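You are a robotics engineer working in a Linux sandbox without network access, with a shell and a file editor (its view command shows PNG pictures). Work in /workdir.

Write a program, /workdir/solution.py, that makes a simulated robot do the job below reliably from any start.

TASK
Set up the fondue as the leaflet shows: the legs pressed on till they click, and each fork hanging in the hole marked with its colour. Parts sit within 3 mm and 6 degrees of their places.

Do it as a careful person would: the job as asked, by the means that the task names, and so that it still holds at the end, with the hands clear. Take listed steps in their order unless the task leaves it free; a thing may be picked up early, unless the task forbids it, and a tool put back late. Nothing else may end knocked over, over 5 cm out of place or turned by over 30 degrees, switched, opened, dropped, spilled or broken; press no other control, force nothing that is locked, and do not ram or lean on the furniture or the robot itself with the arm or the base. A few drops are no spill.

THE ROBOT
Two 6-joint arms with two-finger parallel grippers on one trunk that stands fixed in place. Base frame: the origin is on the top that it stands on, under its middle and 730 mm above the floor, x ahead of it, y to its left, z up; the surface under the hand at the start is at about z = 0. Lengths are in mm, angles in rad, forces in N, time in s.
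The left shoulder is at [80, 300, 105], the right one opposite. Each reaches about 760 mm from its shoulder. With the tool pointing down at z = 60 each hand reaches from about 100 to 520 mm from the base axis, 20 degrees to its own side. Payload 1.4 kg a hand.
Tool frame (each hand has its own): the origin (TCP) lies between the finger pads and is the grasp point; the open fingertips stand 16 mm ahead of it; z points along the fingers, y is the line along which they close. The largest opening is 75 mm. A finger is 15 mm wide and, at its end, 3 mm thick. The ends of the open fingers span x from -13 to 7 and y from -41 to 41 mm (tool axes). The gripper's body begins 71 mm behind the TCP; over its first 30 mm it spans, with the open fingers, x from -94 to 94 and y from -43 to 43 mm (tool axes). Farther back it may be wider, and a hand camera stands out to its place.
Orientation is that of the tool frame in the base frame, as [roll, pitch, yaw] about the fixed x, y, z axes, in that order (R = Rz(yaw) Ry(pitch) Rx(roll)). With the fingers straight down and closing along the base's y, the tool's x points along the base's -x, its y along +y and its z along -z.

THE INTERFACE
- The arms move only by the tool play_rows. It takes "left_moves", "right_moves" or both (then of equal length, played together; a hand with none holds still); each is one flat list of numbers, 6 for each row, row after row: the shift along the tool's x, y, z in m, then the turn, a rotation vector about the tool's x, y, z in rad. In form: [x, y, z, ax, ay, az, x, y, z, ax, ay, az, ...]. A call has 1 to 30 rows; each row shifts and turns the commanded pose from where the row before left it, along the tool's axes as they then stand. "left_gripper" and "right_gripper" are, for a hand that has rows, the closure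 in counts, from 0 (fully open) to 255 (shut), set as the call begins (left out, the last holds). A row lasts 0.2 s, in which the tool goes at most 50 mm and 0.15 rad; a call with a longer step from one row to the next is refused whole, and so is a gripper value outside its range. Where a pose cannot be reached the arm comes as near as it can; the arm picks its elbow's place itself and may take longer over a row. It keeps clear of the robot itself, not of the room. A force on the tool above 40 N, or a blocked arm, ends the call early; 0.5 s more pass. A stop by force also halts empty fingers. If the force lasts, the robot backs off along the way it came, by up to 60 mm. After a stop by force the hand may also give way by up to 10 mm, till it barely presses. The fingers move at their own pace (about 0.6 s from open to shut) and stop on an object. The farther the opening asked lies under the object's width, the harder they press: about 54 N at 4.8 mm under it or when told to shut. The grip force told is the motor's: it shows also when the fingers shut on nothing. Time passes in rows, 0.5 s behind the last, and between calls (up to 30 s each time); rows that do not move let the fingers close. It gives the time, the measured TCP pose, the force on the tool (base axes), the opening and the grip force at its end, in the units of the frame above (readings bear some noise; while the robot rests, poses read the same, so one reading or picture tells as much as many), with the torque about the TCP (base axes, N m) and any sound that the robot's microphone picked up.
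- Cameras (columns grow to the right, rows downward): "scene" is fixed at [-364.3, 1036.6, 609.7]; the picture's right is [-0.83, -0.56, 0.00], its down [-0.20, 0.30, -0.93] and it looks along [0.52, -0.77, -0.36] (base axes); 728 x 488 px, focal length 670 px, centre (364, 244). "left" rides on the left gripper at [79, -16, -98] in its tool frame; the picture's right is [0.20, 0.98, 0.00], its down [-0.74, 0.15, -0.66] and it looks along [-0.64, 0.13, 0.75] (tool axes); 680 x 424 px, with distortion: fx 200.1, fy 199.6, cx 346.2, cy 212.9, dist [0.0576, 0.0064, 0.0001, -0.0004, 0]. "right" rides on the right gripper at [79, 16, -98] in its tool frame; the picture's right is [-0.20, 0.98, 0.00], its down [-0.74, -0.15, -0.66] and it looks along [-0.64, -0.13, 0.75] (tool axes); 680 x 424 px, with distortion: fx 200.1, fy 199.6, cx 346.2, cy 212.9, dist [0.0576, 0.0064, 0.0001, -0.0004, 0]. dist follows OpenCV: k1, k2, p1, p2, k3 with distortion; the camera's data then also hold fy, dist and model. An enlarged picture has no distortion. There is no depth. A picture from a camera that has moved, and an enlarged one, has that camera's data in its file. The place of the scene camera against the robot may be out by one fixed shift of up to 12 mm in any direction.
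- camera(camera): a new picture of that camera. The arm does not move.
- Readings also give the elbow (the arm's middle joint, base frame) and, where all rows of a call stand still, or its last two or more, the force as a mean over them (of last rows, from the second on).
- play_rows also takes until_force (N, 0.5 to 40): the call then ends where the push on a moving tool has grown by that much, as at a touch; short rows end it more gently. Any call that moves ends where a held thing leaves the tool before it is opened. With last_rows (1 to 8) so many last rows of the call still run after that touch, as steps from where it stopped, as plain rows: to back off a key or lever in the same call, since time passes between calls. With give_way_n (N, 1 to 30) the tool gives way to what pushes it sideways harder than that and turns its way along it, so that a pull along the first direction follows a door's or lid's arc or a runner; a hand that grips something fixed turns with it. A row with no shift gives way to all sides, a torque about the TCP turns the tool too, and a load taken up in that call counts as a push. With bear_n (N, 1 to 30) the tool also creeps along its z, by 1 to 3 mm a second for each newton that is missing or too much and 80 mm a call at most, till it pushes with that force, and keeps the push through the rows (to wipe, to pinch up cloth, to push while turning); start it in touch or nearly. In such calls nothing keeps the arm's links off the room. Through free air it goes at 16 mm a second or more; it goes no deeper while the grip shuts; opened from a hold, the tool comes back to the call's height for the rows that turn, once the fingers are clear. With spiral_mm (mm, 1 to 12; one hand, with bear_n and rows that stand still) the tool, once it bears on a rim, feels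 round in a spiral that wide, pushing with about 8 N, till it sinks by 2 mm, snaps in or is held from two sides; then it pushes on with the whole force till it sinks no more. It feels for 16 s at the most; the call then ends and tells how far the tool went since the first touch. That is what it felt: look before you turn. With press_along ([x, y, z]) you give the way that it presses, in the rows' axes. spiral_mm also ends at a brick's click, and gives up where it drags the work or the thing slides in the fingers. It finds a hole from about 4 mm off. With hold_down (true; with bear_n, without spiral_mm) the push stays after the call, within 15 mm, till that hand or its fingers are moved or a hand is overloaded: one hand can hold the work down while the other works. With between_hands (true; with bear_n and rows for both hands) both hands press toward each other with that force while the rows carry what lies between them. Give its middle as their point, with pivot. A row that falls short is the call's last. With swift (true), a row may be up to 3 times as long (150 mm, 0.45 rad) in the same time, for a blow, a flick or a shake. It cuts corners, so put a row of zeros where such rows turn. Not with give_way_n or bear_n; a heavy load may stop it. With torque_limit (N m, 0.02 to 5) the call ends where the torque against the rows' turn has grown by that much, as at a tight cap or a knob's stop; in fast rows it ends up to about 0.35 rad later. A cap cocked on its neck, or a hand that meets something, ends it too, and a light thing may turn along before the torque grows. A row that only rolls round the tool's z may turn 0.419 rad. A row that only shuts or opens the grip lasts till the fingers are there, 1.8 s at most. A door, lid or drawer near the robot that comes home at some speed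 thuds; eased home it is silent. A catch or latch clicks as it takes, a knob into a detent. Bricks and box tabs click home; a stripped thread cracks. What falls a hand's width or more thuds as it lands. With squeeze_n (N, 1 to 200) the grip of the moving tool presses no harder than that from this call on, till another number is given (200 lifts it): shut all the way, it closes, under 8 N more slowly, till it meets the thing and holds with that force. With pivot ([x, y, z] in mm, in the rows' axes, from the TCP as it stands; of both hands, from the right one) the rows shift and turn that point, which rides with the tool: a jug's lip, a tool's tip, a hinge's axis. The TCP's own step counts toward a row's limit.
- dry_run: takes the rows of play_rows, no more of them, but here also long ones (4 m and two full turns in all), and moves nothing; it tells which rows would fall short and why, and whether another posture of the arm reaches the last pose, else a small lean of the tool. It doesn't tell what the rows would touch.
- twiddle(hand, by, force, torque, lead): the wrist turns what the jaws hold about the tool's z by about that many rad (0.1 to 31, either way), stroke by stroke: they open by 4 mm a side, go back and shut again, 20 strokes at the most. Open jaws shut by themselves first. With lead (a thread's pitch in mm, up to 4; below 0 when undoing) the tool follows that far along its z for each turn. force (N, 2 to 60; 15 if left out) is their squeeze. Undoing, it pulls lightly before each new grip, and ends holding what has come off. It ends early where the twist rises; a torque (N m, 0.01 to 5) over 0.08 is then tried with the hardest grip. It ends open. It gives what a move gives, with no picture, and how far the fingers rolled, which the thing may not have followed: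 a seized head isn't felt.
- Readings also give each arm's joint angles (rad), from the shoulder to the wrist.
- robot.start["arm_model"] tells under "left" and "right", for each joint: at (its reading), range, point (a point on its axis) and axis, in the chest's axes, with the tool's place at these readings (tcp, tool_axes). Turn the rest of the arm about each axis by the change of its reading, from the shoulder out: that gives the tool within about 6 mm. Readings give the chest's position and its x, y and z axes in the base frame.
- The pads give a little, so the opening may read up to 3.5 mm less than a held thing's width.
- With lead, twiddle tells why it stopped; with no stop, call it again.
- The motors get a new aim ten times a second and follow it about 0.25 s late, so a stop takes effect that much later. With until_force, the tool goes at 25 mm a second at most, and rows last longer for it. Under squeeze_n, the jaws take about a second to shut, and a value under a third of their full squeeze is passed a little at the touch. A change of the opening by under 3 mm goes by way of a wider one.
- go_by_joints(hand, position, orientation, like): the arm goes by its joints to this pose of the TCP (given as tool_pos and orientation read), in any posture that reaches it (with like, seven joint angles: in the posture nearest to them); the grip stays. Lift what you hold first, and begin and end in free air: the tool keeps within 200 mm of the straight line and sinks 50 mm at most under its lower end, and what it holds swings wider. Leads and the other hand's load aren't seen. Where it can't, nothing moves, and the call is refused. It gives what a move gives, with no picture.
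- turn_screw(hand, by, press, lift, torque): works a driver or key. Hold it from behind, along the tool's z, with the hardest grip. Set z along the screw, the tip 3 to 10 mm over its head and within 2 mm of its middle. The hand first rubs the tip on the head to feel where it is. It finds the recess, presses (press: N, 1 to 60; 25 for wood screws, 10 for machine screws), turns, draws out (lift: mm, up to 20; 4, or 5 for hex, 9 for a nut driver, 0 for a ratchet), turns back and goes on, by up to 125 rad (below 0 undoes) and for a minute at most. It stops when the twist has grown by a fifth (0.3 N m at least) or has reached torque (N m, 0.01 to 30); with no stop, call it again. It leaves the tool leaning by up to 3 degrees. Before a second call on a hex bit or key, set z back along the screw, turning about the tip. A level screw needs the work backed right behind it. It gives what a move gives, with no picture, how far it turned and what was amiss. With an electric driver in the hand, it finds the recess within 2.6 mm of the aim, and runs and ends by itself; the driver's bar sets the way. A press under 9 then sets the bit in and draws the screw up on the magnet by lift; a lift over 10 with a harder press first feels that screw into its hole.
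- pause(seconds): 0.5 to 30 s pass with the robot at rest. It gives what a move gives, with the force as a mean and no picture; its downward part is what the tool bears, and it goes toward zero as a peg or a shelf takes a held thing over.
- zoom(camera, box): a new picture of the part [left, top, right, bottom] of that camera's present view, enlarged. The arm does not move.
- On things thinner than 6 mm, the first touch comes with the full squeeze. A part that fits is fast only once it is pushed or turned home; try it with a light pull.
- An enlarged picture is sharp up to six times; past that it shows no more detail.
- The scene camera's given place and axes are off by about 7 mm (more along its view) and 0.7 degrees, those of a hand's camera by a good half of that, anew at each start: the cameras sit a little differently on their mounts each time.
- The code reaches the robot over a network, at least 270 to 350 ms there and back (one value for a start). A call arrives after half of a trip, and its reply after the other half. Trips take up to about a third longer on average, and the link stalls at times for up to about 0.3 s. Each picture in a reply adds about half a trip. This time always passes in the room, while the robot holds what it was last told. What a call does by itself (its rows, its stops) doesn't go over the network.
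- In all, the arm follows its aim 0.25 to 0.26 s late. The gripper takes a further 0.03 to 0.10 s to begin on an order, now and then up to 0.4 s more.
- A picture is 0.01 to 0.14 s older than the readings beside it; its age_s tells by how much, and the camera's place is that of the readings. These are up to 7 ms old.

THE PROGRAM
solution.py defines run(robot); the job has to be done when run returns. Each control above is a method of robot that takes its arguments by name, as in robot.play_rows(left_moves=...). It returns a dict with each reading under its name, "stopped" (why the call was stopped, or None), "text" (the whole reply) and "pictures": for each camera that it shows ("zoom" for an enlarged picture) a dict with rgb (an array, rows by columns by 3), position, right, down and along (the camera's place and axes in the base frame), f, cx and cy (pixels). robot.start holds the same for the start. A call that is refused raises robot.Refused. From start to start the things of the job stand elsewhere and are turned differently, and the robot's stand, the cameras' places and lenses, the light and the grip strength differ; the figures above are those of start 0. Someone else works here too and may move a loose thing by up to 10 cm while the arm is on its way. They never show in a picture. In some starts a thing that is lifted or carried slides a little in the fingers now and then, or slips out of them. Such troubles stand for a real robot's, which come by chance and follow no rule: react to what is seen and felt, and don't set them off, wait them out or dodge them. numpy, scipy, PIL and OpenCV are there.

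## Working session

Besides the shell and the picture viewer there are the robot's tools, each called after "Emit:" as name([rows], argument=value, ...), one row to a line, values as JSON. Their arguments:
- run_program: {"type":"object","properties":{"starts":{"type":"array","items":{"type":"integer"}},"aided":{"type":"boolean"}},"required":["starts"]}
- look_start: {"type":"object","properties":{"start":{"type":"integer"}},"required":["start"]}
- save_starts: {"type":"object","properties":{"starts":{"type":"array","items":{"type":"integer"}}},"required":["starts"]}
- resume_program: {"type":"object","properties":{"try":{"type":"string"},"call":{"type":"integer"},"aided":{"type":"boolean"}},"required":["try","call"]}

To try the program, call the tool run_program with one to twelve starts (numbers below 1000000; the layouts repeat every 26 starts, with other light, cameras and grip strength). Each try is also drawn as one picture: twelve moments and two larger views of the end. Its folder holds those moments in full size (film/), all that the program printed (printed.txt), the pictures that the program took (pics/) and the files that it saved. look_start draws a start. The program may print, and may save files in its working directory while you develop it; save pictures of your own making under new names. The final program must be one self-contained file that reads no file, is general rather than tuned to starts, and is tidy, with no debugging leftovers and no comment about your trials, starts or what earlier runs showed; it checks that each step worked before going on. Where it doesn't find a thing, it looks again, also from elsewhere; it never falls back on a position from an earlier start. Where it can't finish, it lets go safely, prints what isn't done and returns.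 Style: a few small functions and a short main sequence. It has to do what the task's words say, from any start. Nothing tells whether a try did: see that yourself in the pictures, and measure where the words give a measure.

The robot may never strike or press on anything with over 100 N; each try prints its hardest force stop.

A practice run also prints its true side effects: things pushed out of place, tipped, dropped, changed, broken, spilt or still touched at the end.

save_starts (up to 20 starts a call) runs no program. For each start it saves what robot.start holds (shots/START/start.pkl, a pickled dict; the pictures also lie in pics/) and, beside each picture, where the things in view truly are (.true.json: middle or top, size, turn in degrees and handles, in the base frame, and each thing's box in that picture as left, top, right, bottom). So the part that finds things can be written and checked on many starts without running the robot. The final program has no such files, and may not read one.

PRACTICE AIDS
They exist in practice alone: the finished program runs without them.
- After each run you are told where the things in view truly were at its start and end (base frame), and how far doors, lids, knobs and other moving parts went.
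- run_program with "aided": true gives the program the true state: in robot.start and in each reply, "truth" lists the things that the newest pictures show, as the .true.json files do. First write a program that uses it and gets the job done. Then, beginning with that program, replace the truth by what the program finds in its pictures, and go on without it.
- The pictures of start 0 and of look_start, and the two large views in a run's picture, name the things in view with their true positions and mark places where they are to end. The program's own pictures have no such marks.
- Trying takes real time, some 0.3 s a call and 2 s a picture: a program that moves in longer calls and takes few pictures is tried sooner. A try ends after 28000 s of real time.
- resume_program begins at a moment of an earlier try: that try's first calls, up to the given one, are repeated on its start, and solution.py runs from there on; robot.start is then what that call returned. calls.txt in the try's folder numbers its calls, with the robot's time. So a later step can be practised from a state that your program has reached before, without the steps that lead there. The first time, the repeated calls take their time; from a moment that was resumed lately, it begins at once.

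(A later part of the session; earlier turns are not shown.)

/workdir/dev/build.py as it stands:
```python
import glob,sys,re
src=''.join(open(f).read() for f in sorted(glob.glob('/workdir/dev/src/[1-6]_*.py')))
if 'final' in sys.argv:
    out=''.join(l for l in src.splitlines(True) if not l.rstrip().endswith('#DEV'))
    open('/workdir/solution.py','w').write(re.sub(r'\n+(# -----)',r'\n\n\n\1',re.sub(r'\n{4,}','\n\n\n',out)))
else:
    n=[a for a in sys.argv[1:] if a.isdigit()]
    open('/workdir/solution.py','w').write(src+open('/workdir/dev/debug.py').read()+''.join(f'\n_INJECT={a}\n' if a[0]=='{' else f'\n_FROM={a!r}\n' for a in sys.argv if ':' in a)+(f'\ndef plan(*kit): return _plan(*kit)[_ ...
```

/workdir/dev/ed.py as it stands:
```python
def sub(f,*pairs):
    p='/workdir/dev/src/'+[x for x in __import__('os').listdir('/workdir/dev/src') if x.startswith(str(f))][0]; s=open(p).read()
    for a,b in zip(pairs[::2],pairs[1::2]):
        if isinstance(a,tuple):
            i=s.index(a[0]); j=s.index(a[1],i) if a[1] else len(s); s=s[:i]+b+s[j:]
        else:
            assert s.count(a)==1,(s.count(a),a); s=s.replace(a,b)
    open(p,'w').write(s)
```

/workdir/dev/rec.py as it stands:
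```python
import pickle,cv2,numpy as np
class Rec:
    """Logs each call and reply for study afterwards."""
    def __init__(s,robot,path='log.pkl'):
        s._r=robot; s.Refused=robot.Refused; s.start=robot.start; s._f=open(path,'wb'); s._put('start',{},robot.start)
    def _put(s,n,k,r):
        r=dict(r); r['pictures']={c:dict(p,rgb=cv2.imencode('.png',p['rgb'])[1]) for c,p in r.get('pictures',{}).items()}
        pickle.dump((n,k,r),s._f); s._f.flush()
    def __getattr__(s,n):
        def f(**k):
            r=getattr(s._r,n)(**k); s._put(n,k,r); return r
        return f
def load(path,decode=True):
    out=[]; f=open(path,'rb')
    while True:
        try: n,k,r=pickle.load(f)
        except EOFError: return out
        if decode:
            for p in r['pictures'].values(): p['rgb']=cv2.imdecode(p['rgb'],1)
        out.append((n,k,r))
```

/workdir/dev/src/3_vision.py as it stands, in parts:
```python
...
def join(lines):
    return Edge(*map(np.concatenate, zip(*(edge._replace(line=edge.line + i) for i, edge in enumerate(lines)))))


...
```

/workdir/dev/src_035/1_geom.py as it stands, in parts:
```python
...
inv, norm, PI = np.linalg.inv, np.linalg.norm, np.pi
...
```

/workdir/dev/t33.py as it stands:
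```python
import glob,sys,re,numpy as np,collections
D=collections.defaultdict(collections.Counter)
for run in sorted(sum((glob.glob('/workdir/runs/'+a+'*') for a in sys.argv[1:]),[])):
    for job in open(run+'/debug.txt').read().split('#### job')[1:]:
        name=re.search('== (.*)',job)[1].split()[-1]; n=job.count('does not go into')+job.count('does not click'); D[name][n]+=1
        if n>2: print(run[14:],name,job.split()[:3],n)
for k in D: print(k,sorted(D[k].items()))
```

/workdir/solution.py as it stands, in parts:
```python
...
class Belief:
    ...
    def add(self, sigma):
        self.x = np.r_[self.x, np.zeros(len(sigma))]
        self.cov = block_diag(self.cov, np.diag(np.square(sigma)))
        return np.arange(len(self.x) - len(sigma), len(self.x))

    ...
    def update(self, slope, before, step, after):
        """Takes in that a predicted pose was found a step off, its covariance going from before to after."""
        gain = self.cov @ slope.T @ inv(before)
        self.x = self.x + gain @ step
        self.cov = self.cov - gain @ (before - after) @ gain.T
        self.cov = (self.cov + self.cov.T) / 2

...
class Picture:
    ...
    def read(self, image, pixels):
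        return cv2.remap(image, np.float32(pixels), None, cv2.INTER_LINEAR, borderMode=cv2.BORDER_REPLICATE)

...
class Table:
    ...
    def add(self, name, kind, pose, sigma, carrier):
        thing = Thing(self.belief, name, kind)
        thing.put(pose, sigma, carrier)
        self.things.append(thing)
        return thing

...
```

Emit:
run_program(starts=[196,187,188,195,197,198], aided=true)

```text
start 196: the program ran to its end; ended at 1682 s after 864 calls; force stops 0; side effects: none; picture: runs/036_start196/film.png
truly, at the start (base frame, mm): fondue board middle [282.0, -491.0, 14.0], turned -87.0 degrees; burner cup middle [98.0, -831.0, 10.0], turned -37.0 degrees; tea light middle [175.0, -825.0, 8.0], turned -127.0 degrees; pot ring middle [370.0, -266.0, 18.0], turned -95.0 degrees; fondue pot middle [357.0, -811.0, 35.0], turned 149.0 degrees; fondue fork middle [310.0, -650.0, 89.0], turned -88.0 degrees; fondue fork middle [222.0, -654.0, 89.0], turned -88.0 degrees; fondue fork middle [353.0, -649.0, 89.0], turned -88.0 degrees; fondue fork middle [266.0, -652.0, 89.0], turned -88.0 degrees; fondue leg middle [195.0, -89.0, 53.0], turned -86.0 degrees; fondue leg middle [241.0, -86.0, 53.0], turned -86.0 degrees; fondue leg middle [287.0, -83.0, 53.0], turned -86.0 degrees; fondue leg middle [333.0, -79.0, 53.0], turned -86.0 degrees; ring rest middle [370.0, -266.0, 7.0], turned -95.0 degrees; lamp slat middle [404.0, 180.0, 71.0], turned 0.0 degrees; lamp slat middle [404.0, 142.0, 71.0], turned 0.0 degrees
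truly, at the end (base frame, mm): fondue board middle [282.0, -491.0, 14.0], turned -87.0 degrees; pot ring middle [282.0, -492.0, 90.0], turned -87.0 degrees; fondue pot middle [313.0, -519.0, 114.0], turned -42.0 degrees; fondue fork middle [286.0, -572.0, 96.0], turned -86.0 degrees; fondue fork middle [363.0, -487.0, 96.0], turned -87.0 degrees; fondue fork middle [279.0, -410.0, 96.0], turned -86.0 degrees; fondue fork middle [202.0, -496.0, 96.0], turned -87.0 degrees; fondue leg middle [328.0, -440.0, 57.0], turned -126.0 degrees; fondue leg middle [237.0, -541.0, 57.0], turned -148.0 degrees; fondue leg middle [333.0, -536.0, 57.0], turned -141.0 degrees; fork holder middle [288.0, -651.0, 43.0], turned 2.0 degrees; ring rest middle [370.0, -266.0, 7.0], turned -95.0 degrees; leaflet middle [599.0, 370.0, 133.0], turned -90.0 degrees; lamp slat middle [404.0, 180.0, 71.0], turned 0.0 degrees; leaflet middle [609.0, -427.0, 133.0], turned -84.0 degrees; lamp slat middle [404.0, 142.0, 71.0], turned 0.0 degrees
tea light: it is not where it was
leg: it does not go into its seat
red fork: it does not go into its seat
The fondue is set up.
real 1712s cpu 179s

start 187: the program ran to its end; ended at 1492 s after 746 calls; force stops 0; side effects: none; picture: runs/036_start187/film.png
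truly, at the start (base frame, mm): fondue board middle [233.0, 12.0, 14.0], turned -101.0 degrees; tea light middle [123.0, -216.0, 8.0], turned 71.0 degrees; pot ring middle [291.0, 245.0, 18.0], turned -92.0 degrees; fondue pot middle [331.0, -348.0, 35.0], turned -111.0 degrees; fondue fork middle [332.0, -159.0, 89.0], turned -87.0 degrees; fondue fork middle [244.0, -163.0, 89.0], turned -87.0 degrees; fondue fork middle [376.0, -157.0, 89.0], turned -87.0 degrees; fondue fork middle [288.0, -161.0, 89.0], turned -87.0 degrees; fondue leg middle [199.0, 400.0, 53.0], turned -95.0 degrees; fondue leg middle [245.0, 396.0, 53.0], turned -95.0 degrees; fondue leg middle [291.0, 392.0, 53.0], turned -95.0 degrees; fondue leg middle [337.0, 388.0, 53.0], turned -95.0 degrees; ring rest middle [291.0, 245.0, 7.0], turned -92.0 degrees; fork holder middle [310.0, -160.0, 43.0], turned 3.0 degrees; peg board middle [268.0, 394.0, 10.0], turned -5.0 degrees; lamp slat middle [404.0, 490.0, 71.0], turned 0.0 degrees
truly, at the end (base frame, mm): fondue board middle [233.0, 12.0, 14.0], turned -101.0 degrees; pot ring middle [233.0, 12.0, 90.0], turned -101.0 degrees; fondue pot middle [256.0, -19.0, 114.0], turned -56.0 degrees; fondue fork middle [218.0, -67.0, 96.0], turned -100.0 degrees; fondue fork middle [312.0, -4.0, 96.0], turned -101.0 degrees; fondue fork middle [249.0, 92.0, 96.0], turned -76.0 degrees; fondue fork middle [154.0, 29.0, 96.0], turned -56.0 degrees; fondue leg middle [289.0, 51.0, 57.0], turned -147.0 degrees; fondue leg middle [177.0, -26.0, 57.0], turned -162.0 degrees; fondue leg middle [272.0, -44.0, 57.0], turned -161.0 degrees; light bulb middle [245.0, 505.0, 43.0], turned -90.0 degrees; lamp slat middle [404.0, 490.0, 71.0], turned 0.0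 degrees; lamp slat middle [404.0, 528.0, 71.0], turned 0.0 degrees; lamp slat middle [404.0, 566.0, 71.0], turned 0.0 degrees; bulb block middle [245.0, 505.0, 11.0], turned -90.0 degrees; lamp slat middle [404.0, 604.0, 71.0], turned 0.0 degrees
The fondue is set up.
real 1449s cpu 159s

start 188: the program ran to its end; ended at 1521 s after 802 calls; force stops 0; side effects: none; picture: runs/036_start188/film.png
truly, at the start (base frame, mm): fondue board middle [227.0, 114.0, 14.0], turned -92.0 degrees; burner cup middle [417.0, 45.0, 10.0], turned 104.0 degrees; tea light middle [31.0, -177.0, 8.0], turned -160.0 degrees; pot ring middle [257.0, 348.0, 18.0], turned -91.0 degrees; fondue pot middle [386.0, -206.0, 35.0], turned -21.0 degrees; fondue fork middle [319.0, -54.0, 89.0], turned -88.0 degrees; fondue fork middle [231.0, -57.0, 89.0], turned -88.0 degrees; fondue fork middle [363.0, -52.0, 89.0], turned -88.0 degrees; fondue fork middle [275.0, -55.0, 89.0], turned -88.0 degrees; fondue leg middle [247.0, 521.0, 53.0], turned -89.0 degrees; fondue leg middle [293.0, 522.0, 53.0], turned -89.0 degrees; fondue leg middle [339.0, 523.0, 53.0], turned -89.0 degrees; fondue leg middle [385.0, 524.0, 53.0], turned -89.0 degrees; ring rest middle [257.0, 348.0, 7.0], turned -91.0 degrees; sample sign middle [390.0, -495.0, 20.0], turned -90.0 degrees; leaflet middle [601.0, 162.0, 133.0], turned -91.0 degrees
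truly, at the end (base frame, mm): fondue board middle [227.0, 114.0, 14.0], turned -92.0 degrees; burner cup middle [228.0, 114.0, 21.0], turned 86.0 degrees; pot ring middle [227.0, 114.0, 90.0], turned -92.0 degrees; fondue pot middle [254.0, 86.0, 114.0], turned -49.0 degrees; fondue fork middle [224.0, 32.0, 96.0], turned -91.0 degrees; fondue fork middle [308.0, 111.0, 96.0], turned -93.0 degrees; fondue fork middle [230.0, 195.0, 96.0], turned -94.0 degrees; fondue fork middle [146.0, 117.0, 96.0], turned -87.0 degrees; fondue leg middle [181.0, 164.0, 57.0], turned -147.0 degrees; fondue leg middle [178.0, 67.0, 57.0], turned -153.0 degrees; fondue leg middle [274.0, 64.0, 57.0], turned -159.0 degrees; light bulb middle [245.0, 605.0, 43.0], turned -90.0 degrees; lamp slat middle [404.0, 590.0, 71.0], turned 0.0 degrees; peg board middle [315.0, 522.0, 10.0], turned 1.0 degrees; sample sign middle [390.0, -495.0, 20.0], turned -90.0 degrees; lamp slat middle [404.0, 628.0, 71.0], turned 0.0 degrees
red fork: it does not go into its seat
red fork: it does not go into its seat
red fork: it does not go into its seat
The fondue is set up.
real 1611s cpu 191s

start 195: the program ran to its end; ended at 1603 s after 798 calls; force stops 0; side effects: none; picture: runs/036_start195/film.png
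truly, at the start (base frame, mm): fondue board middle [300.0, 8.0, 14.0], turned -95.0 degrees; burner cup middle [30.0, -113.0, 10.0], turned 143.0 degrees; pot ring middle [337.0, 230.0, 18.0], turned -89.0 degrees; fondue pot middle [353.0, -379.0, 35.0], turned -163.0 degrees; fondue fork middle [319.0, -153.0, 89.0], turned -93.0 degrees; fondue fork middle [231.0, -149.0, 89.0], turned -93.0 degrees; fondue fork middle [363.0, -155.0, 89.0], turned -93.0 degrees; fondue fork middle [275.0, -151.0, 89.0], turned -93.0 degrees; fondue leg middle [287.0, 378.0, 53.0], turned -73.0 degrees; fondue leg middle [331.0, 391.0, 53.0], turned -73.0 degrees; fondue leg middle [375.0, 405.0, 53.0], turned -73.0 degrees; fondue leg middle [419.0, 418.0, 53.0], turned -73.0 degrees; ring rest middle [337.0, 230.0, 7.0], turned -89.0 degrees; peg board middle [353.0, 398.0, 10.0], turned 17.0 degrees; fork holder middle [297.0, -152.0, 43.0], turned -3.0 degrees; lamp slat middle [404.0, 490.0, 71.0], turned 0.0 degrees
truly, at the end (base frame, mm): fondue board middle [300.0, 8.0, 14.0], turned -95.0 degrees; pot ring middle [299.0, 8.0, 90.0], turned -95.0 degrees; fondue pot middle [324.0, -21.0, 114.0], turned -50.0 degrees; fondue fork middle [291.0, -72.0, 96.0], turned -96.0 degrees; fondue fork middle [380.0, 1.0, 96.0], turned -95.0 degrees; fondue fork middle [307.0, 89.0, 96.0], turned -79.0 degrees; fondue fork middle [218.0, 16.0, 96.0], turned -95.0 degrees; fondue leg middle [256.0, 60.0, 57.0], turned -135.0 degrees; fondue leg middle [247.0, -35.0, 57.0], turned -158.0 degrees; fondue leg middle [343.0, -44.0, 57.0], turned -132.0 degrees; light bulb middle [245.0, 505.0, 43.0], turned -90.0 degrees; lamp slat middle [404.0, 490.0, 71.0], turned 0.0 degrees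; lamp slat middle [404.0, 528.0, 71.0], turned 0.0 degrees; lamp slat middle [404.0, 566.0, 71.0], turned 0.0 degrees; bulb block middle [245.0, 505.0, 11.0], turned -90.0 degrees; lamp slat middle [404.0, 604.0, 71.0], turned 0.0 degrees
leg: it does not go into its seat
The fondue is set up.
real 1540s cpu 165s

start 197: the program ran to its end; ended at 1558 s after 753 calls; force stops 0; side effects: none; picture: runs/036_start197/film.png
truly, at the start (base frame, mm): fondue board middle [254.0, 43.0, 14.0], turned -88.0 degrees; burner cup middle [-13.0, -235.0, 10.0], turned -177.0 degrees; tea light middle [164.0, -134.0, 8.0], turned -180.0 degrees; pot ring middle [359.0, 291.0, 18.0], turned -85.0 degrees; fondue pot middle [364.0, -279.0, 35.0], turned -138.0 degrees; fondue fork middle [338.0, -107.0, 89.0], turned -90.0 degrees; fondue fork middle [250.0, -107.0, 89.0], turned -90.0 degrees; fondue fork middle [382.0, -107.0, 89.0], turned -90.0 degrees; fondue fork middle [294.0, -107.0, 89.0], turned -90.0 degrees; fondue leg middle [292.0, 472.0, 53.0], turned -98.0 degrees; fondue leg middle [338.0, 465.0, 53.0], turned -98.0 degrees; fondue leg middle [383.0, 458.0, 53.0], turned -98.0 degrees; fondue leg middle [429.0, 452.0, 53.0], turned -98.0 degrees; light bulb middle [245.0, 555.0, 43.0], turned -90.0 degrees; bulb block middle [245.0, 555.0, 11.0], turned -90.0 degrees; locking plate middle [235.0, 675.0, 9.0], turned -90.0 degrees
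truly, at the end (base frame, mm): fondue board middle [253.0, 44.0, 14.0], turned -88.0 degrees; pot ring middle [254.0, 44.0, 90.0], turned -88.0 degrees; fondue pot middle [282.0, 18.0, 114.0], turned -43.0 degrees; fondue fork middle [257.0, -37.0, 96.0], turned -88.0 degrees; fondue fork middle [335.0, 47.0, 96.0], turned -88.0 degrees; fondue fork middle [251.0, 125.0, 96.0], turned -72.0 degrees; fondue fork middle [172.0, 42.0, 96.0], turned -89.0 degrees; fondue leg middle [300.0, 93.0, 57.0], turned -146.0 degrees; fondue leg middle [203.0, 90.0, 57.0], turned -150.0 degrees; fondue leg middle [207.0, -6.0, 57.0], turned -157.0 degrees; fondue leg middle [303.0, -3.0, 57.0], turned -169.0 degrees; light bulb middle [245.0, 555.0, 43.0], turned -90.0 degrees; lamp slat middle [404.0, 540.0, 71.0], turned 0.0 degrees; lamp slat middle [404.0, 578.0, 71.0], turned 0.0 degrees; bulb block middle [245.0, 555.0, 11.0], turned -90.0 degrees; peg board middle [360.0, 462.0, 10.0], turned -8.0 degrees
The fondue is set up.
real 1525s cpu 161s

start 198: the program ran to its end; ended at 1762 s after 872 calls; force stops 0; side effects: none; picture: runs/036_start198/film.png
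truly, at the start (base frame, mm): fondue board middle [288.0, 112.0, 14.0], turned -89.0 degrees; burner cup middle [113.0, -95.0, 10.0], turned 69.0 degrees; tea light middle [180.0, -269.0, 8.0], turned -11.0 degrees; pot ring middle [283.0, 332.0, 18.0], turned -94.0 degrees; fondue pot middle [403.0, -225.0, 35.0], turned 94.0 degrees; fondue fork middle [304.0, -39.0, 89.0], turned -90.0 degrees; fondue fork middle [216.0, -39.0, 89.0], turned -90.0 degrees; fondue fork middle [348.0, -39.0, 89.0], turned -90.0 degrees; fondue fork middle [260.0, -39.0, 89.0], turned -90.0 degrees; fondue leg middle [259.0, 476.0, 53.0], turned -79.0 degrees; fondue leg middle [304.0, 485.0, 53.0], turned -79.0 degrees; fondue leg middle [349.0, 493.0, 53.0], turned -79.0 degrees; fondue leg middle [395.0, 502.0, 53.0], turned -79.0 degrees; light bulb middle [245.0, 605.0, 43.0], turned -90.0 degrees; bulb block middle [245.0, 605.0, 11.0], turned -90.0 degrees; locking plate middle [235.0, 725.0, 9.0], turned -90.0 degrees
truly, at the end (base frame, mm): fondue board middle [287.0, 112.0, 14.0], turned -89.0 degrees; pot ring middle [287.0, 111.0, 90.0], turned -88.0 degrees; fondue pot middle [316.0, 84.0, 114.0], turned -45.0 degrees; fondue fork middle [289.0, 31.0, 96.0], turned -87.0 degrees; fondue fork middle [369.0, 114.0, 96.0], turned -86.0 degrees; fondue fork middle [286.0, 192.0, 96.0], turned -87.0 degrees; fondue fork middle [206.0, 109.0, 96.0], turned -87.0 degrees; fondue leg middle [335.0, 161.0, 57.0], turned -127.0 degrees; fondue leg middle [238.0, 159.0, 57.0], turned -143.0 degrees; fondue leg middle [240.0, 63.0, 57.0], turned -124.0 degrees; fondue leg middle [337.0, 64.0, 57.0], turned -134.0 degrees; light bulb middle [245.0, 605.0, 43.0], turned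 -90.0 degrees; peg board middle [326.0, 489.0, 10.0], turned 11.0 degrees; lamp slat middle [404.0, 590.0, 71.0], turned 0.0 degrees; sample sign middle [390.0, -495.0, 20.0], turned -90.0 degrees; long trivet bar middle [170.0, -485.0, 9.0], turned 0.0 degrees
leg: it does not go into its seat
leg: it does not go into its seat
leg: it does not go into its seat
leg: it does not go into its seat
leg: it does not go into its seat
leg: it does not go into its seat
leg: it does not go into its seat
The fondue is set up.
real 1781s cpu 196s
```

```bash
cd /workdir/dev; cat > t35.py <<'E'
import glob,re,numpy as np
for d in sorted(glob.glob('../runs/036*')):
    out=[];a=None
    for l in open(d+'/debug.txt'):
        if l.startswith('INJECT lost'): a=np.array(re.findall(r'-?[\d.]+',l[l.index('['):]),float)
        if l.startswith('refound board') and a is not None:
            b=np.array(re.findall(r'-?[\d.]+',l[l.index('['):]),float); out.append('%.0f/%.0f'%(np.linalg.norm((b-a)[:2]),b[5]-a[5])); a=None
    print(d[-3:],' '.join(out))
E
python3 t35.py; python3 t33.py 036; grep -E "^####|grip |TROUBLE|down to" ../runs/036_start198/debug.txt | awk '/job 2/{f=1} /job 6/{f=0} f' | cut -c1-100
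```

```text
187 2/0 1/-0 1/0 1/-0 1/1 2/-4 1/-0 1/0 1/0 0/0 3/0
188 3/-0 1/1 1/-0 2/1 0/1 0/2 1/-0 1/0 0/0 2/0 1/-0
195 3/-0 1/0 5/0 3/0 3/0 2/1 1/-0 1/0 1/0 0/-1 2/-0
196 1/0 0/0 1/0 1/1 1/0 2/3 0/0 2/-0 1/-0 1/0 2/-0
197 2/1 1/0 2/0 1/0 1/1 2/-1 1/0 1/0 2/0 0/0 2/0
198 3/0 1/1 1/-0 0/-0 2/1 1/3 1/-0 0/0 2/0 1/0 1/-0
036_start188 fork ['11', 'call', '668'] 3
036_start198 leg ['4', 'call', '288'] 5
cup [(0, 6)]
light [(0, 6)]
leg [(0, 19), (1, 4), (5, 1)]
ring [(0, 6)]
pot [(0, 6)]
fork [(0, 22), (1, 1), (3, 1)]
#### job 2 call 158 t 305.8
 grip left (6, 1) cost 1.27 h60
 down to 7 [-0.3  0.1  4.9 -0.2 -0.3  0.1] F [-3.9  2.3 -2.2]
#### job 3 call 213 t 407.6
 grip left (6, 1) cost 1.29 h60
 down to 7 [ 3.   0.2 10.2  0.2 -0.9 -0. ] F [ 0.7 -0.2  3.3]
TROUBLE it does not go into its seat
 down to 7 [-0.3 -0.5  5.   0.1  0.1 -0.1] F [ 2.1 -0.6  0. ]
#### job 4 call 288 t 545.6
 grip left (6, 0) cost 1.36 h60
 down to 7 [ 2.3 -2.2 12.1 -0.3 -1.   0. ] F [ 1.  -1.2  3.3]
TROUBLE it does not go into its seat
 down to 7 [ 1.1 -0.8 11.9 -0.3 -0.5 -0. ] F [ 1.2 -2.9  4.1]
TROUBLE it does not go into its seat
 down to 7 [ 3.3 -1.4 12.  -0.2 -1.  -0. ] F [-0.8 -0.2  2.3]
TROUBLE it does not go into its seat
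 down to 7 [ 0.4 -1.4 11.9 -0.3 -0.6 -0.2] F [ 0.2 -0.3  4.4]
TROUBLE it does not go into its seat
 down to 25 [ 1.  -0.3 24.8  0.  -0.3 -0.2] F [0.3 0.6 0.2]
 down to 13 [ 0.8 -0.5 12.6  0.  -0.3 -0.2] F [-1.2 -0.6 -0.6]
 down to 0 [ 3.6  1.5  8.   0.6 -1.1  0. ] F [-1.8 -0.7  3.6]
TROUBLE it does not go into its seat
 down to 7 [-1.3  0.7  6.3 -0.1  0.3  0.2] F [-1.6  0.8 -0.8]
#### job 5 call 443 t 853.9
 grip left (7, 0) cost 1.45 h60
 down to 7 [ 2.  -0.8 12.9  0.1 -0.9 -0. ] F [ 1.3 -1.3  3.7]
TROUBLE it does not go into its seat
 down to 7 [ 0.   0.2  6.2 -0.1 -0.2  0. ] F [ 0.6 -0.2  0.9]
```

```bash
cd /workdir/dev; awk '/#### job 4/{f=1} /#### job 5/{f=0} f' ../runs/036_start198/debug.txt | grep -E "hover|down to|sees leg" | cut -c1-90 | head -60 | paste - - | column -t -s$'\t'; sed -n 1,30p t27.py
```

```text
import sys,glob,numpy as np
from rec import load
for r in sorted(sum(([x[:-8] for x in glob.glob('../runs/'+a+'*/log.pkl')] for a in sys.argv[1:]),[])):
    L=load(r+'/log.pkl',False); first={}; done=set()
    for i,(n,k,rep) in enumerate(L):
        for t in rep.get('truth') or []:
            nm=t['name']; p=np.array(t['centre'])
            if nm in('fondue board','burner cup','tea light','pot ring','fondue pot','peg board','fork holder','ring rest') and nm not in done:
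                if nm in first and np.linalg.norm(p-first[nm][0])>12:
                    done.add(nm)
                    if abs(p[2]-first[nm][0][2])<2: print(r[8:],nm,first[nm],'->',p,i)
                first[nm]=p,ibash: column: command not found
```

```bash
cd /workdir/dev; awk '/#### job 4/{f=1} /#### job 5/{f=0} f' ../runs/036_start198/debug.txt | grep -B14 "down to 7" | grep -v settle | cut -c1-100 | sed -n '1,14p;58,75p'; python3 - <<'E'
from rec import load
import numpy as np
L=load('../runs/036_start198/log.pkl',False)
last=None
for i in range(300,443):
    n,k,rep=L[i]
    if n!='zoom': continue
    t=[t for t in rep.get('truth') or [] if t['name']=='fondue leg' and t['centre'][2]>60 and t['centre'][2]<76]
    if t and t[0]['centre']!=last: last=t[0]['centre']; print(i,last,t[0].get('tilt'),end='; ')
E
```

```text
  sees leg [29, 25, 19] 
   fit 340 c332 board OK n162 s0.94 u3 [0.1 0.5 0.1 0.1 0.1 0.1 0.2] 2.4px/mm
   fit 341 c332 cup OK n30 s0.97 u0 [ 0.   0.2 -0.   0.  -0.   0.1  0. ] 2.3px/mm
   fit 342 c332 tea light OK n120 s0.96 u1 [-0.1 -0.1  0.1 -0.3 -0.1  0.2  0.1] 2.4px/mm
   fit 343 c332 leg OK n79 s0.90 u1 [-0.2  0.1 -0.  -0.1 -0.   0.1 -0. ] 2.3px/mm
   fit 344 c332 leg OK n89 s0.84 u6 [-0.1  0.4 -0.5 -0.1  0.   1.  -1.1] 4.2px/mm
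   fit 345 c332 board OK n164 s0.92 u2 [0.1 0.5 0.1 0.1 0.1 0.6 0.1] 2.4px/mm
   fit 346 c332 cup OK n31 s0.97 u0 [ 0.   0.2 -0.1  0.  -0.   0.1 -0. ] 2.3px/mm
   fit 347 c332 tea light OK n120 s0.97 u1 [-0.1 -0.1  0.  -0.3 -0.1  0.3  0.1] 2.4px/mm
   fit 348 c332 leg OK n79 s0.89 u1 [ 0.3 -0.1  0.  -0.1 -0.  -0.1 -0.1] 2.3px/mm
   fit 349 c332 leg OK n90 s0.83 u7 [-0.2  0.6 -0.4 -0.1  0.  -1.3 -1.1] 4.2px/mm
  sees board [194, 166] 
   fit 350 c332 board OK n91 s0.81 u4 [-0.   0.1 -0.1  0.  -0.1 -0.1  0.8] 3.5px/mm
 hover [ 0.7 -0.8 15.7 -0.1 -0.4  0.3]
   fit 567 c397 leg OK n81 s0.86 u0 [ 0.2 -0.   0.1 -0.  -0.  -0.1 -0. ] 2.3px/mm
   fit 568 c397 leg OK n86 s0.85 u1 [-0.1  0.3 -0.  -0.1 -0.1  0.  -0.2] 4.1px/mm
  sees board [193, 167] 
   fit 569 c397 board OK n101 s0.79 u4 [ 0.   0.   0.   0.  -0.1 -0.1  0.8] 3.4px/mm
 hover [-0.5 -0.4 16.4 -0.1  0.   0.1]
 down to 7 [ 0.4 -1.4 11.9 -0.3 -0.6 -0.2] F [ 0.2 -0.3  4.4]
--
  sees leg [28, 24, 18] 
   fit 632 c434 board OK n165 s0.93 u2 [ 0.4  0.2  0.2 -0.   0.   0.   0.1] 2.5px/mm
   fit 633 c434 cup OK n29 s1.00 u0 [ 0.1  0.   0.   0.  -0.   0.  -0. ] 2.2px/mm
   fit 634 c434 tea light OK n120 s0.93 u0 [ 0.1 -0.1 -0.  -0.1 -0.1  0.1  0. ] 2.4px/mm
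   fit 635 c434 leg OK n76 s0.88 u0 [-0.2  0.1  0.  -0.   0.   0.1 -0. ] 2.2px/mm
   fit 636 c434 leg OK n86 s0.86 u0 [ 0.   0.  -0.1 -0.1 -0.  -0.  -0.2] 3.8px/mm
   fit 637 c434 board OK n166 s0.91 u1 [ 0.4  0.3  0.1 -0.   0.1  0.2  0.2] 2.5px/mm
   fit 638 c434 cup OK n29 s1.00 u0 [ 0.  0.  0.  0. -0.  0.  0.] 2.2px/mm
   fit 639 c434 tea light OK n120 s0.93 u0 [ 0.  -0.1 -0.  -0.1 -0.1  0.1  0. ] 2.4px/mm
   fit 640 c434 leg OK n76 s0.88 u0 [ 0.1  0.   0.1 -0.   0.   0.  -0. ] 2.2px/mm
   fit 641 c434 leg OK n86 s0.86 u0 [-0.   0.1 -0.1 -0.1 -0.  -0.  -0.2] 3.8px/mm
321 [242.0, 63.0, 74.0] 1; 324 [242.0, 62.0, 72.0] 0; 328 [242.0, 63.0, 72.0] 0; 331 [242.0, 61.0, 72.0] 0; 343 [242.0, 62.0, 73.0] 0; 346 [242.0, 61.0, 72.0] 0; 350 [241.0, 62.0, 73.0] 0; 353 [242.0, 61.0, 73.0] 0; 365 [241.0, 63.0, 74.0] 0; 369 [241.0, 61.0, 72.0] 0; 372 [240.0, 63.0, 72.0] 0; 375 [241.0, 62.0, 72.0] 0; 387 [244.0, 61.0, 71.0] 0; 390 [243.0, 62.0, 72.0] 0; 396 [243.0, 61.0, 72.0] 0; 421 [242.0, 62.0, 74.0] 1; 425 [242.0, 61.0, 73.0] 0; 430 [242.0, 61.0, 74.0] 0; 433 [241.0, 62.0, 73.0] 0; 
```

```bash
cd /workdir/dev; cat > t36.py <<'E'
import sys,glob,re,pickle,numpy as np
from rec import load
rows=[]
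for d in sorted(sum((glob.glob('../runs/'+a+'*') for a in sys.argv[1:]),[])):
    L=load(d+'/log.pkl',False); cams={}
    with open(d+'/fits.log','rb') as f:
        while 1:
            try: r=pickle.load(f)
            except EOFError: break
            if r['held']: s=(r['camera']@r['view'])[:2,3]-r['camera'][:2,3]; cams[r['call']]=s/np.linalg.norm(s)
    job=-1
    for l in open(d+'/debug.txt'):
        if l.startswith('#### job'): job=int(l.split()[2]); att=-1
        if l.startswith('== '): att+=1
        if l.startswith(' grip'): g=l.split()[1][0]+l.split()[2]
        m=re.match(r'   fit \d+ c(\d+)',l)
        if m: c=int(m[1])
        if l.startswith(' hover'): h=np.array(re.findall(r'-?[\d.]+',l),float)
        if l.startswith(' down to 7 ') and 2<=job<=5:
            T=L[c][2]['truth']; b=[t for t in T if t['name']=='fondue board'][0]
            leg=[t for t in T if t['name']=='fondue leg' and 62<t['centre'][2]<90]
            if not leg: continue
            a=np.radians(b['turn'] if 'turn' in b else b.get('yaw',0))+np.pi/4+np.arange(4)*np.pi/2
            e=np.array(leg[0]['centre'][:2])-b['centre'][:2]-68*np.c_[np.cos(a),np.sin(a)]; e=e[np.linalg.norm(e,axis=1).argmin()]
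            s=cams[max(k for k in cams if k<=c)]; v=np.array(re.findall(r'-?[\d.]+',l[10:]),float)
            nud=(0,0,-1.3,1.3)[att%4]
            rows.append((e@s,e[1]*s[0]-e[0]*s[1],h[0]+nud,h[1],v[2]>9.3,att,int(g[2:-1])))
R=np.array(rows); np.set_printoptions(precision=1,suppress=True)
print(b.keys(),len(R)); F=R[R[:,5]==0]
print('bias',(F[:,:2]-F[:,2:4]).mean(0),(F[:,:2]-F[:,2:4]).std(0),'hover',F[:,2:4].mean(0),F[:,2:4].std(0))
for t in np.unique(F[:,6]): G=F[F[:,6]==t]; print(t,len(G),(G[:,:2]-G[:,2:4]).mean(0),(G[:,:2]-G[:,2:4]).std(0),G[:,4].mean())
print('miss',R[R[:,4]>0][:,:2].T)
for lo in np.arange(-3,3.5,.75): G=R[(R[:,0]>=lo)&(R[:,0]<lo+.75)]; print(lo,len(G),int(G[:,4].sum()),end=' | ')
E
python3 t36.py 033 035 036
```

```text
dict_keys(['name', 'centre', 'size', 'yaw', 'tilt', 'foot_top_z']) 139
bias [-0.3  0.3] [0.8 0.7] hover [-0.1 -0. ] [0.6 0.5]
6.0 96 [-0.2  0.5] [0.8 0.7] 0.11458333333333333
7.0 24 [-0.4 -0.3] [0.9 0.6] 0.08333333333333333
miss [[-1.1 -1.  -0.7  0.3  1.9  1.5 -0.8  2.4  0.1  0.9 -1.2  1.2  0.6 -0.8
   2.9  2.9  1.6  3.8  1.9]
 [-1.6  1.8  0.1  1.2  0.9  1.7  1.8  2.2 -0.   0.6  0.9 -0.5  1.5 -0.8
  -0.9 -0.9 -0.5 -0.5 -0.9]]
-3.0 2 0 | -2.25 10 0 | -1.5 31 5 | -0.75 40 1 | 0.0 32 3 | 0.75 16 3 | 1.5 4 3 | 2.25 3 3 | 3.0 0 0 | 
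```

```bash
cd /workdir/dev; cat > e.py <<'E'
from ed import sub
sub(6,'for attempt in range(12):','for attempt in range(16):',
'''def install(table, job):
''','''def install(table, job):
    """Tries till the thing is seen in its place; if that fails, the hand sets it down safely."""
''',
'''def plan(board, cup, light, legs, ring, pot, forks):
''','''def plan(board, cup, light, legs, ring, pot, forks):
    """The leaflet's steps, in their order."""
''',
'''Grip = namedtuple('Grip', 'holds width opening cost')
''','''Grip = namedtuple('Grip', 'holds width opening cost')
# A job lifts its thing by lift and lowers it by sink into the seat on its carrier, to drop above the bottom or with a
# press (N). turning: the cost of each heading there. nudges: shifts along the line of sight for one try after another.
''')
E
python3 e.py; python3 build.py final; cp ../solution.py final_037.py; cp -r src src_037; cd ..; wc -l solution.py; awk 'length>120{print FNR": "length}' solution.py; grep -n -i -E "DEBUG|REPORT|#DEV|truth|open\(|pickle|import |print\(" solution.py; python3 - <<'E'
import ast,collections
t=ast.parse(open('solution.py').read()); st=collections.Counter(); ld=set()
for n in ast.walk(t):
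    if isinstance(n,ast.Name): (ld.add(n.id) if isinstance(n.ctx,ast.Load) else st.update([n.id]))
    elif isinstance(n,ast.Attribute): (ld.add(n.attr) if isinstance(n.ctx,ast.Load) else st.update([n.attr]))
    elif isinstance(n,(ast.FunctionDef,ast.ClassDef)): st[n.name]+=1
    elif isinstance(n,ast.arg): st[n.arg]+=1
print('unused',[k for k in st if k not in ld])
print(sorted(((n.end_lineno-n.lineno+1,n.name) for n in ast.walk(t) if isinstance(n,ast.FunctionDef)),reverse=True)[:6])
E
```

```text
1275 solution.py
7:from collections import namedtuple
8:from contextlib import suppress
10:import cv2
11:import numpy as np
12:from scipy.linalg import block_diag
13:from scipy.ndimage import gaussian_filter1d
14:from scipy.spatial.transform import Rotation
1232:        print(f'{name}: {trouble}')
1274:        print('The fondue is set up.')
unused ['run', '__init__', '_', 'vote']
[(35, 'fit'), (32, 'find_kit'), (30, 'route'), (24, 'choose_grip'), (22, 'attempt_job'), (21, 'grasp')]
```

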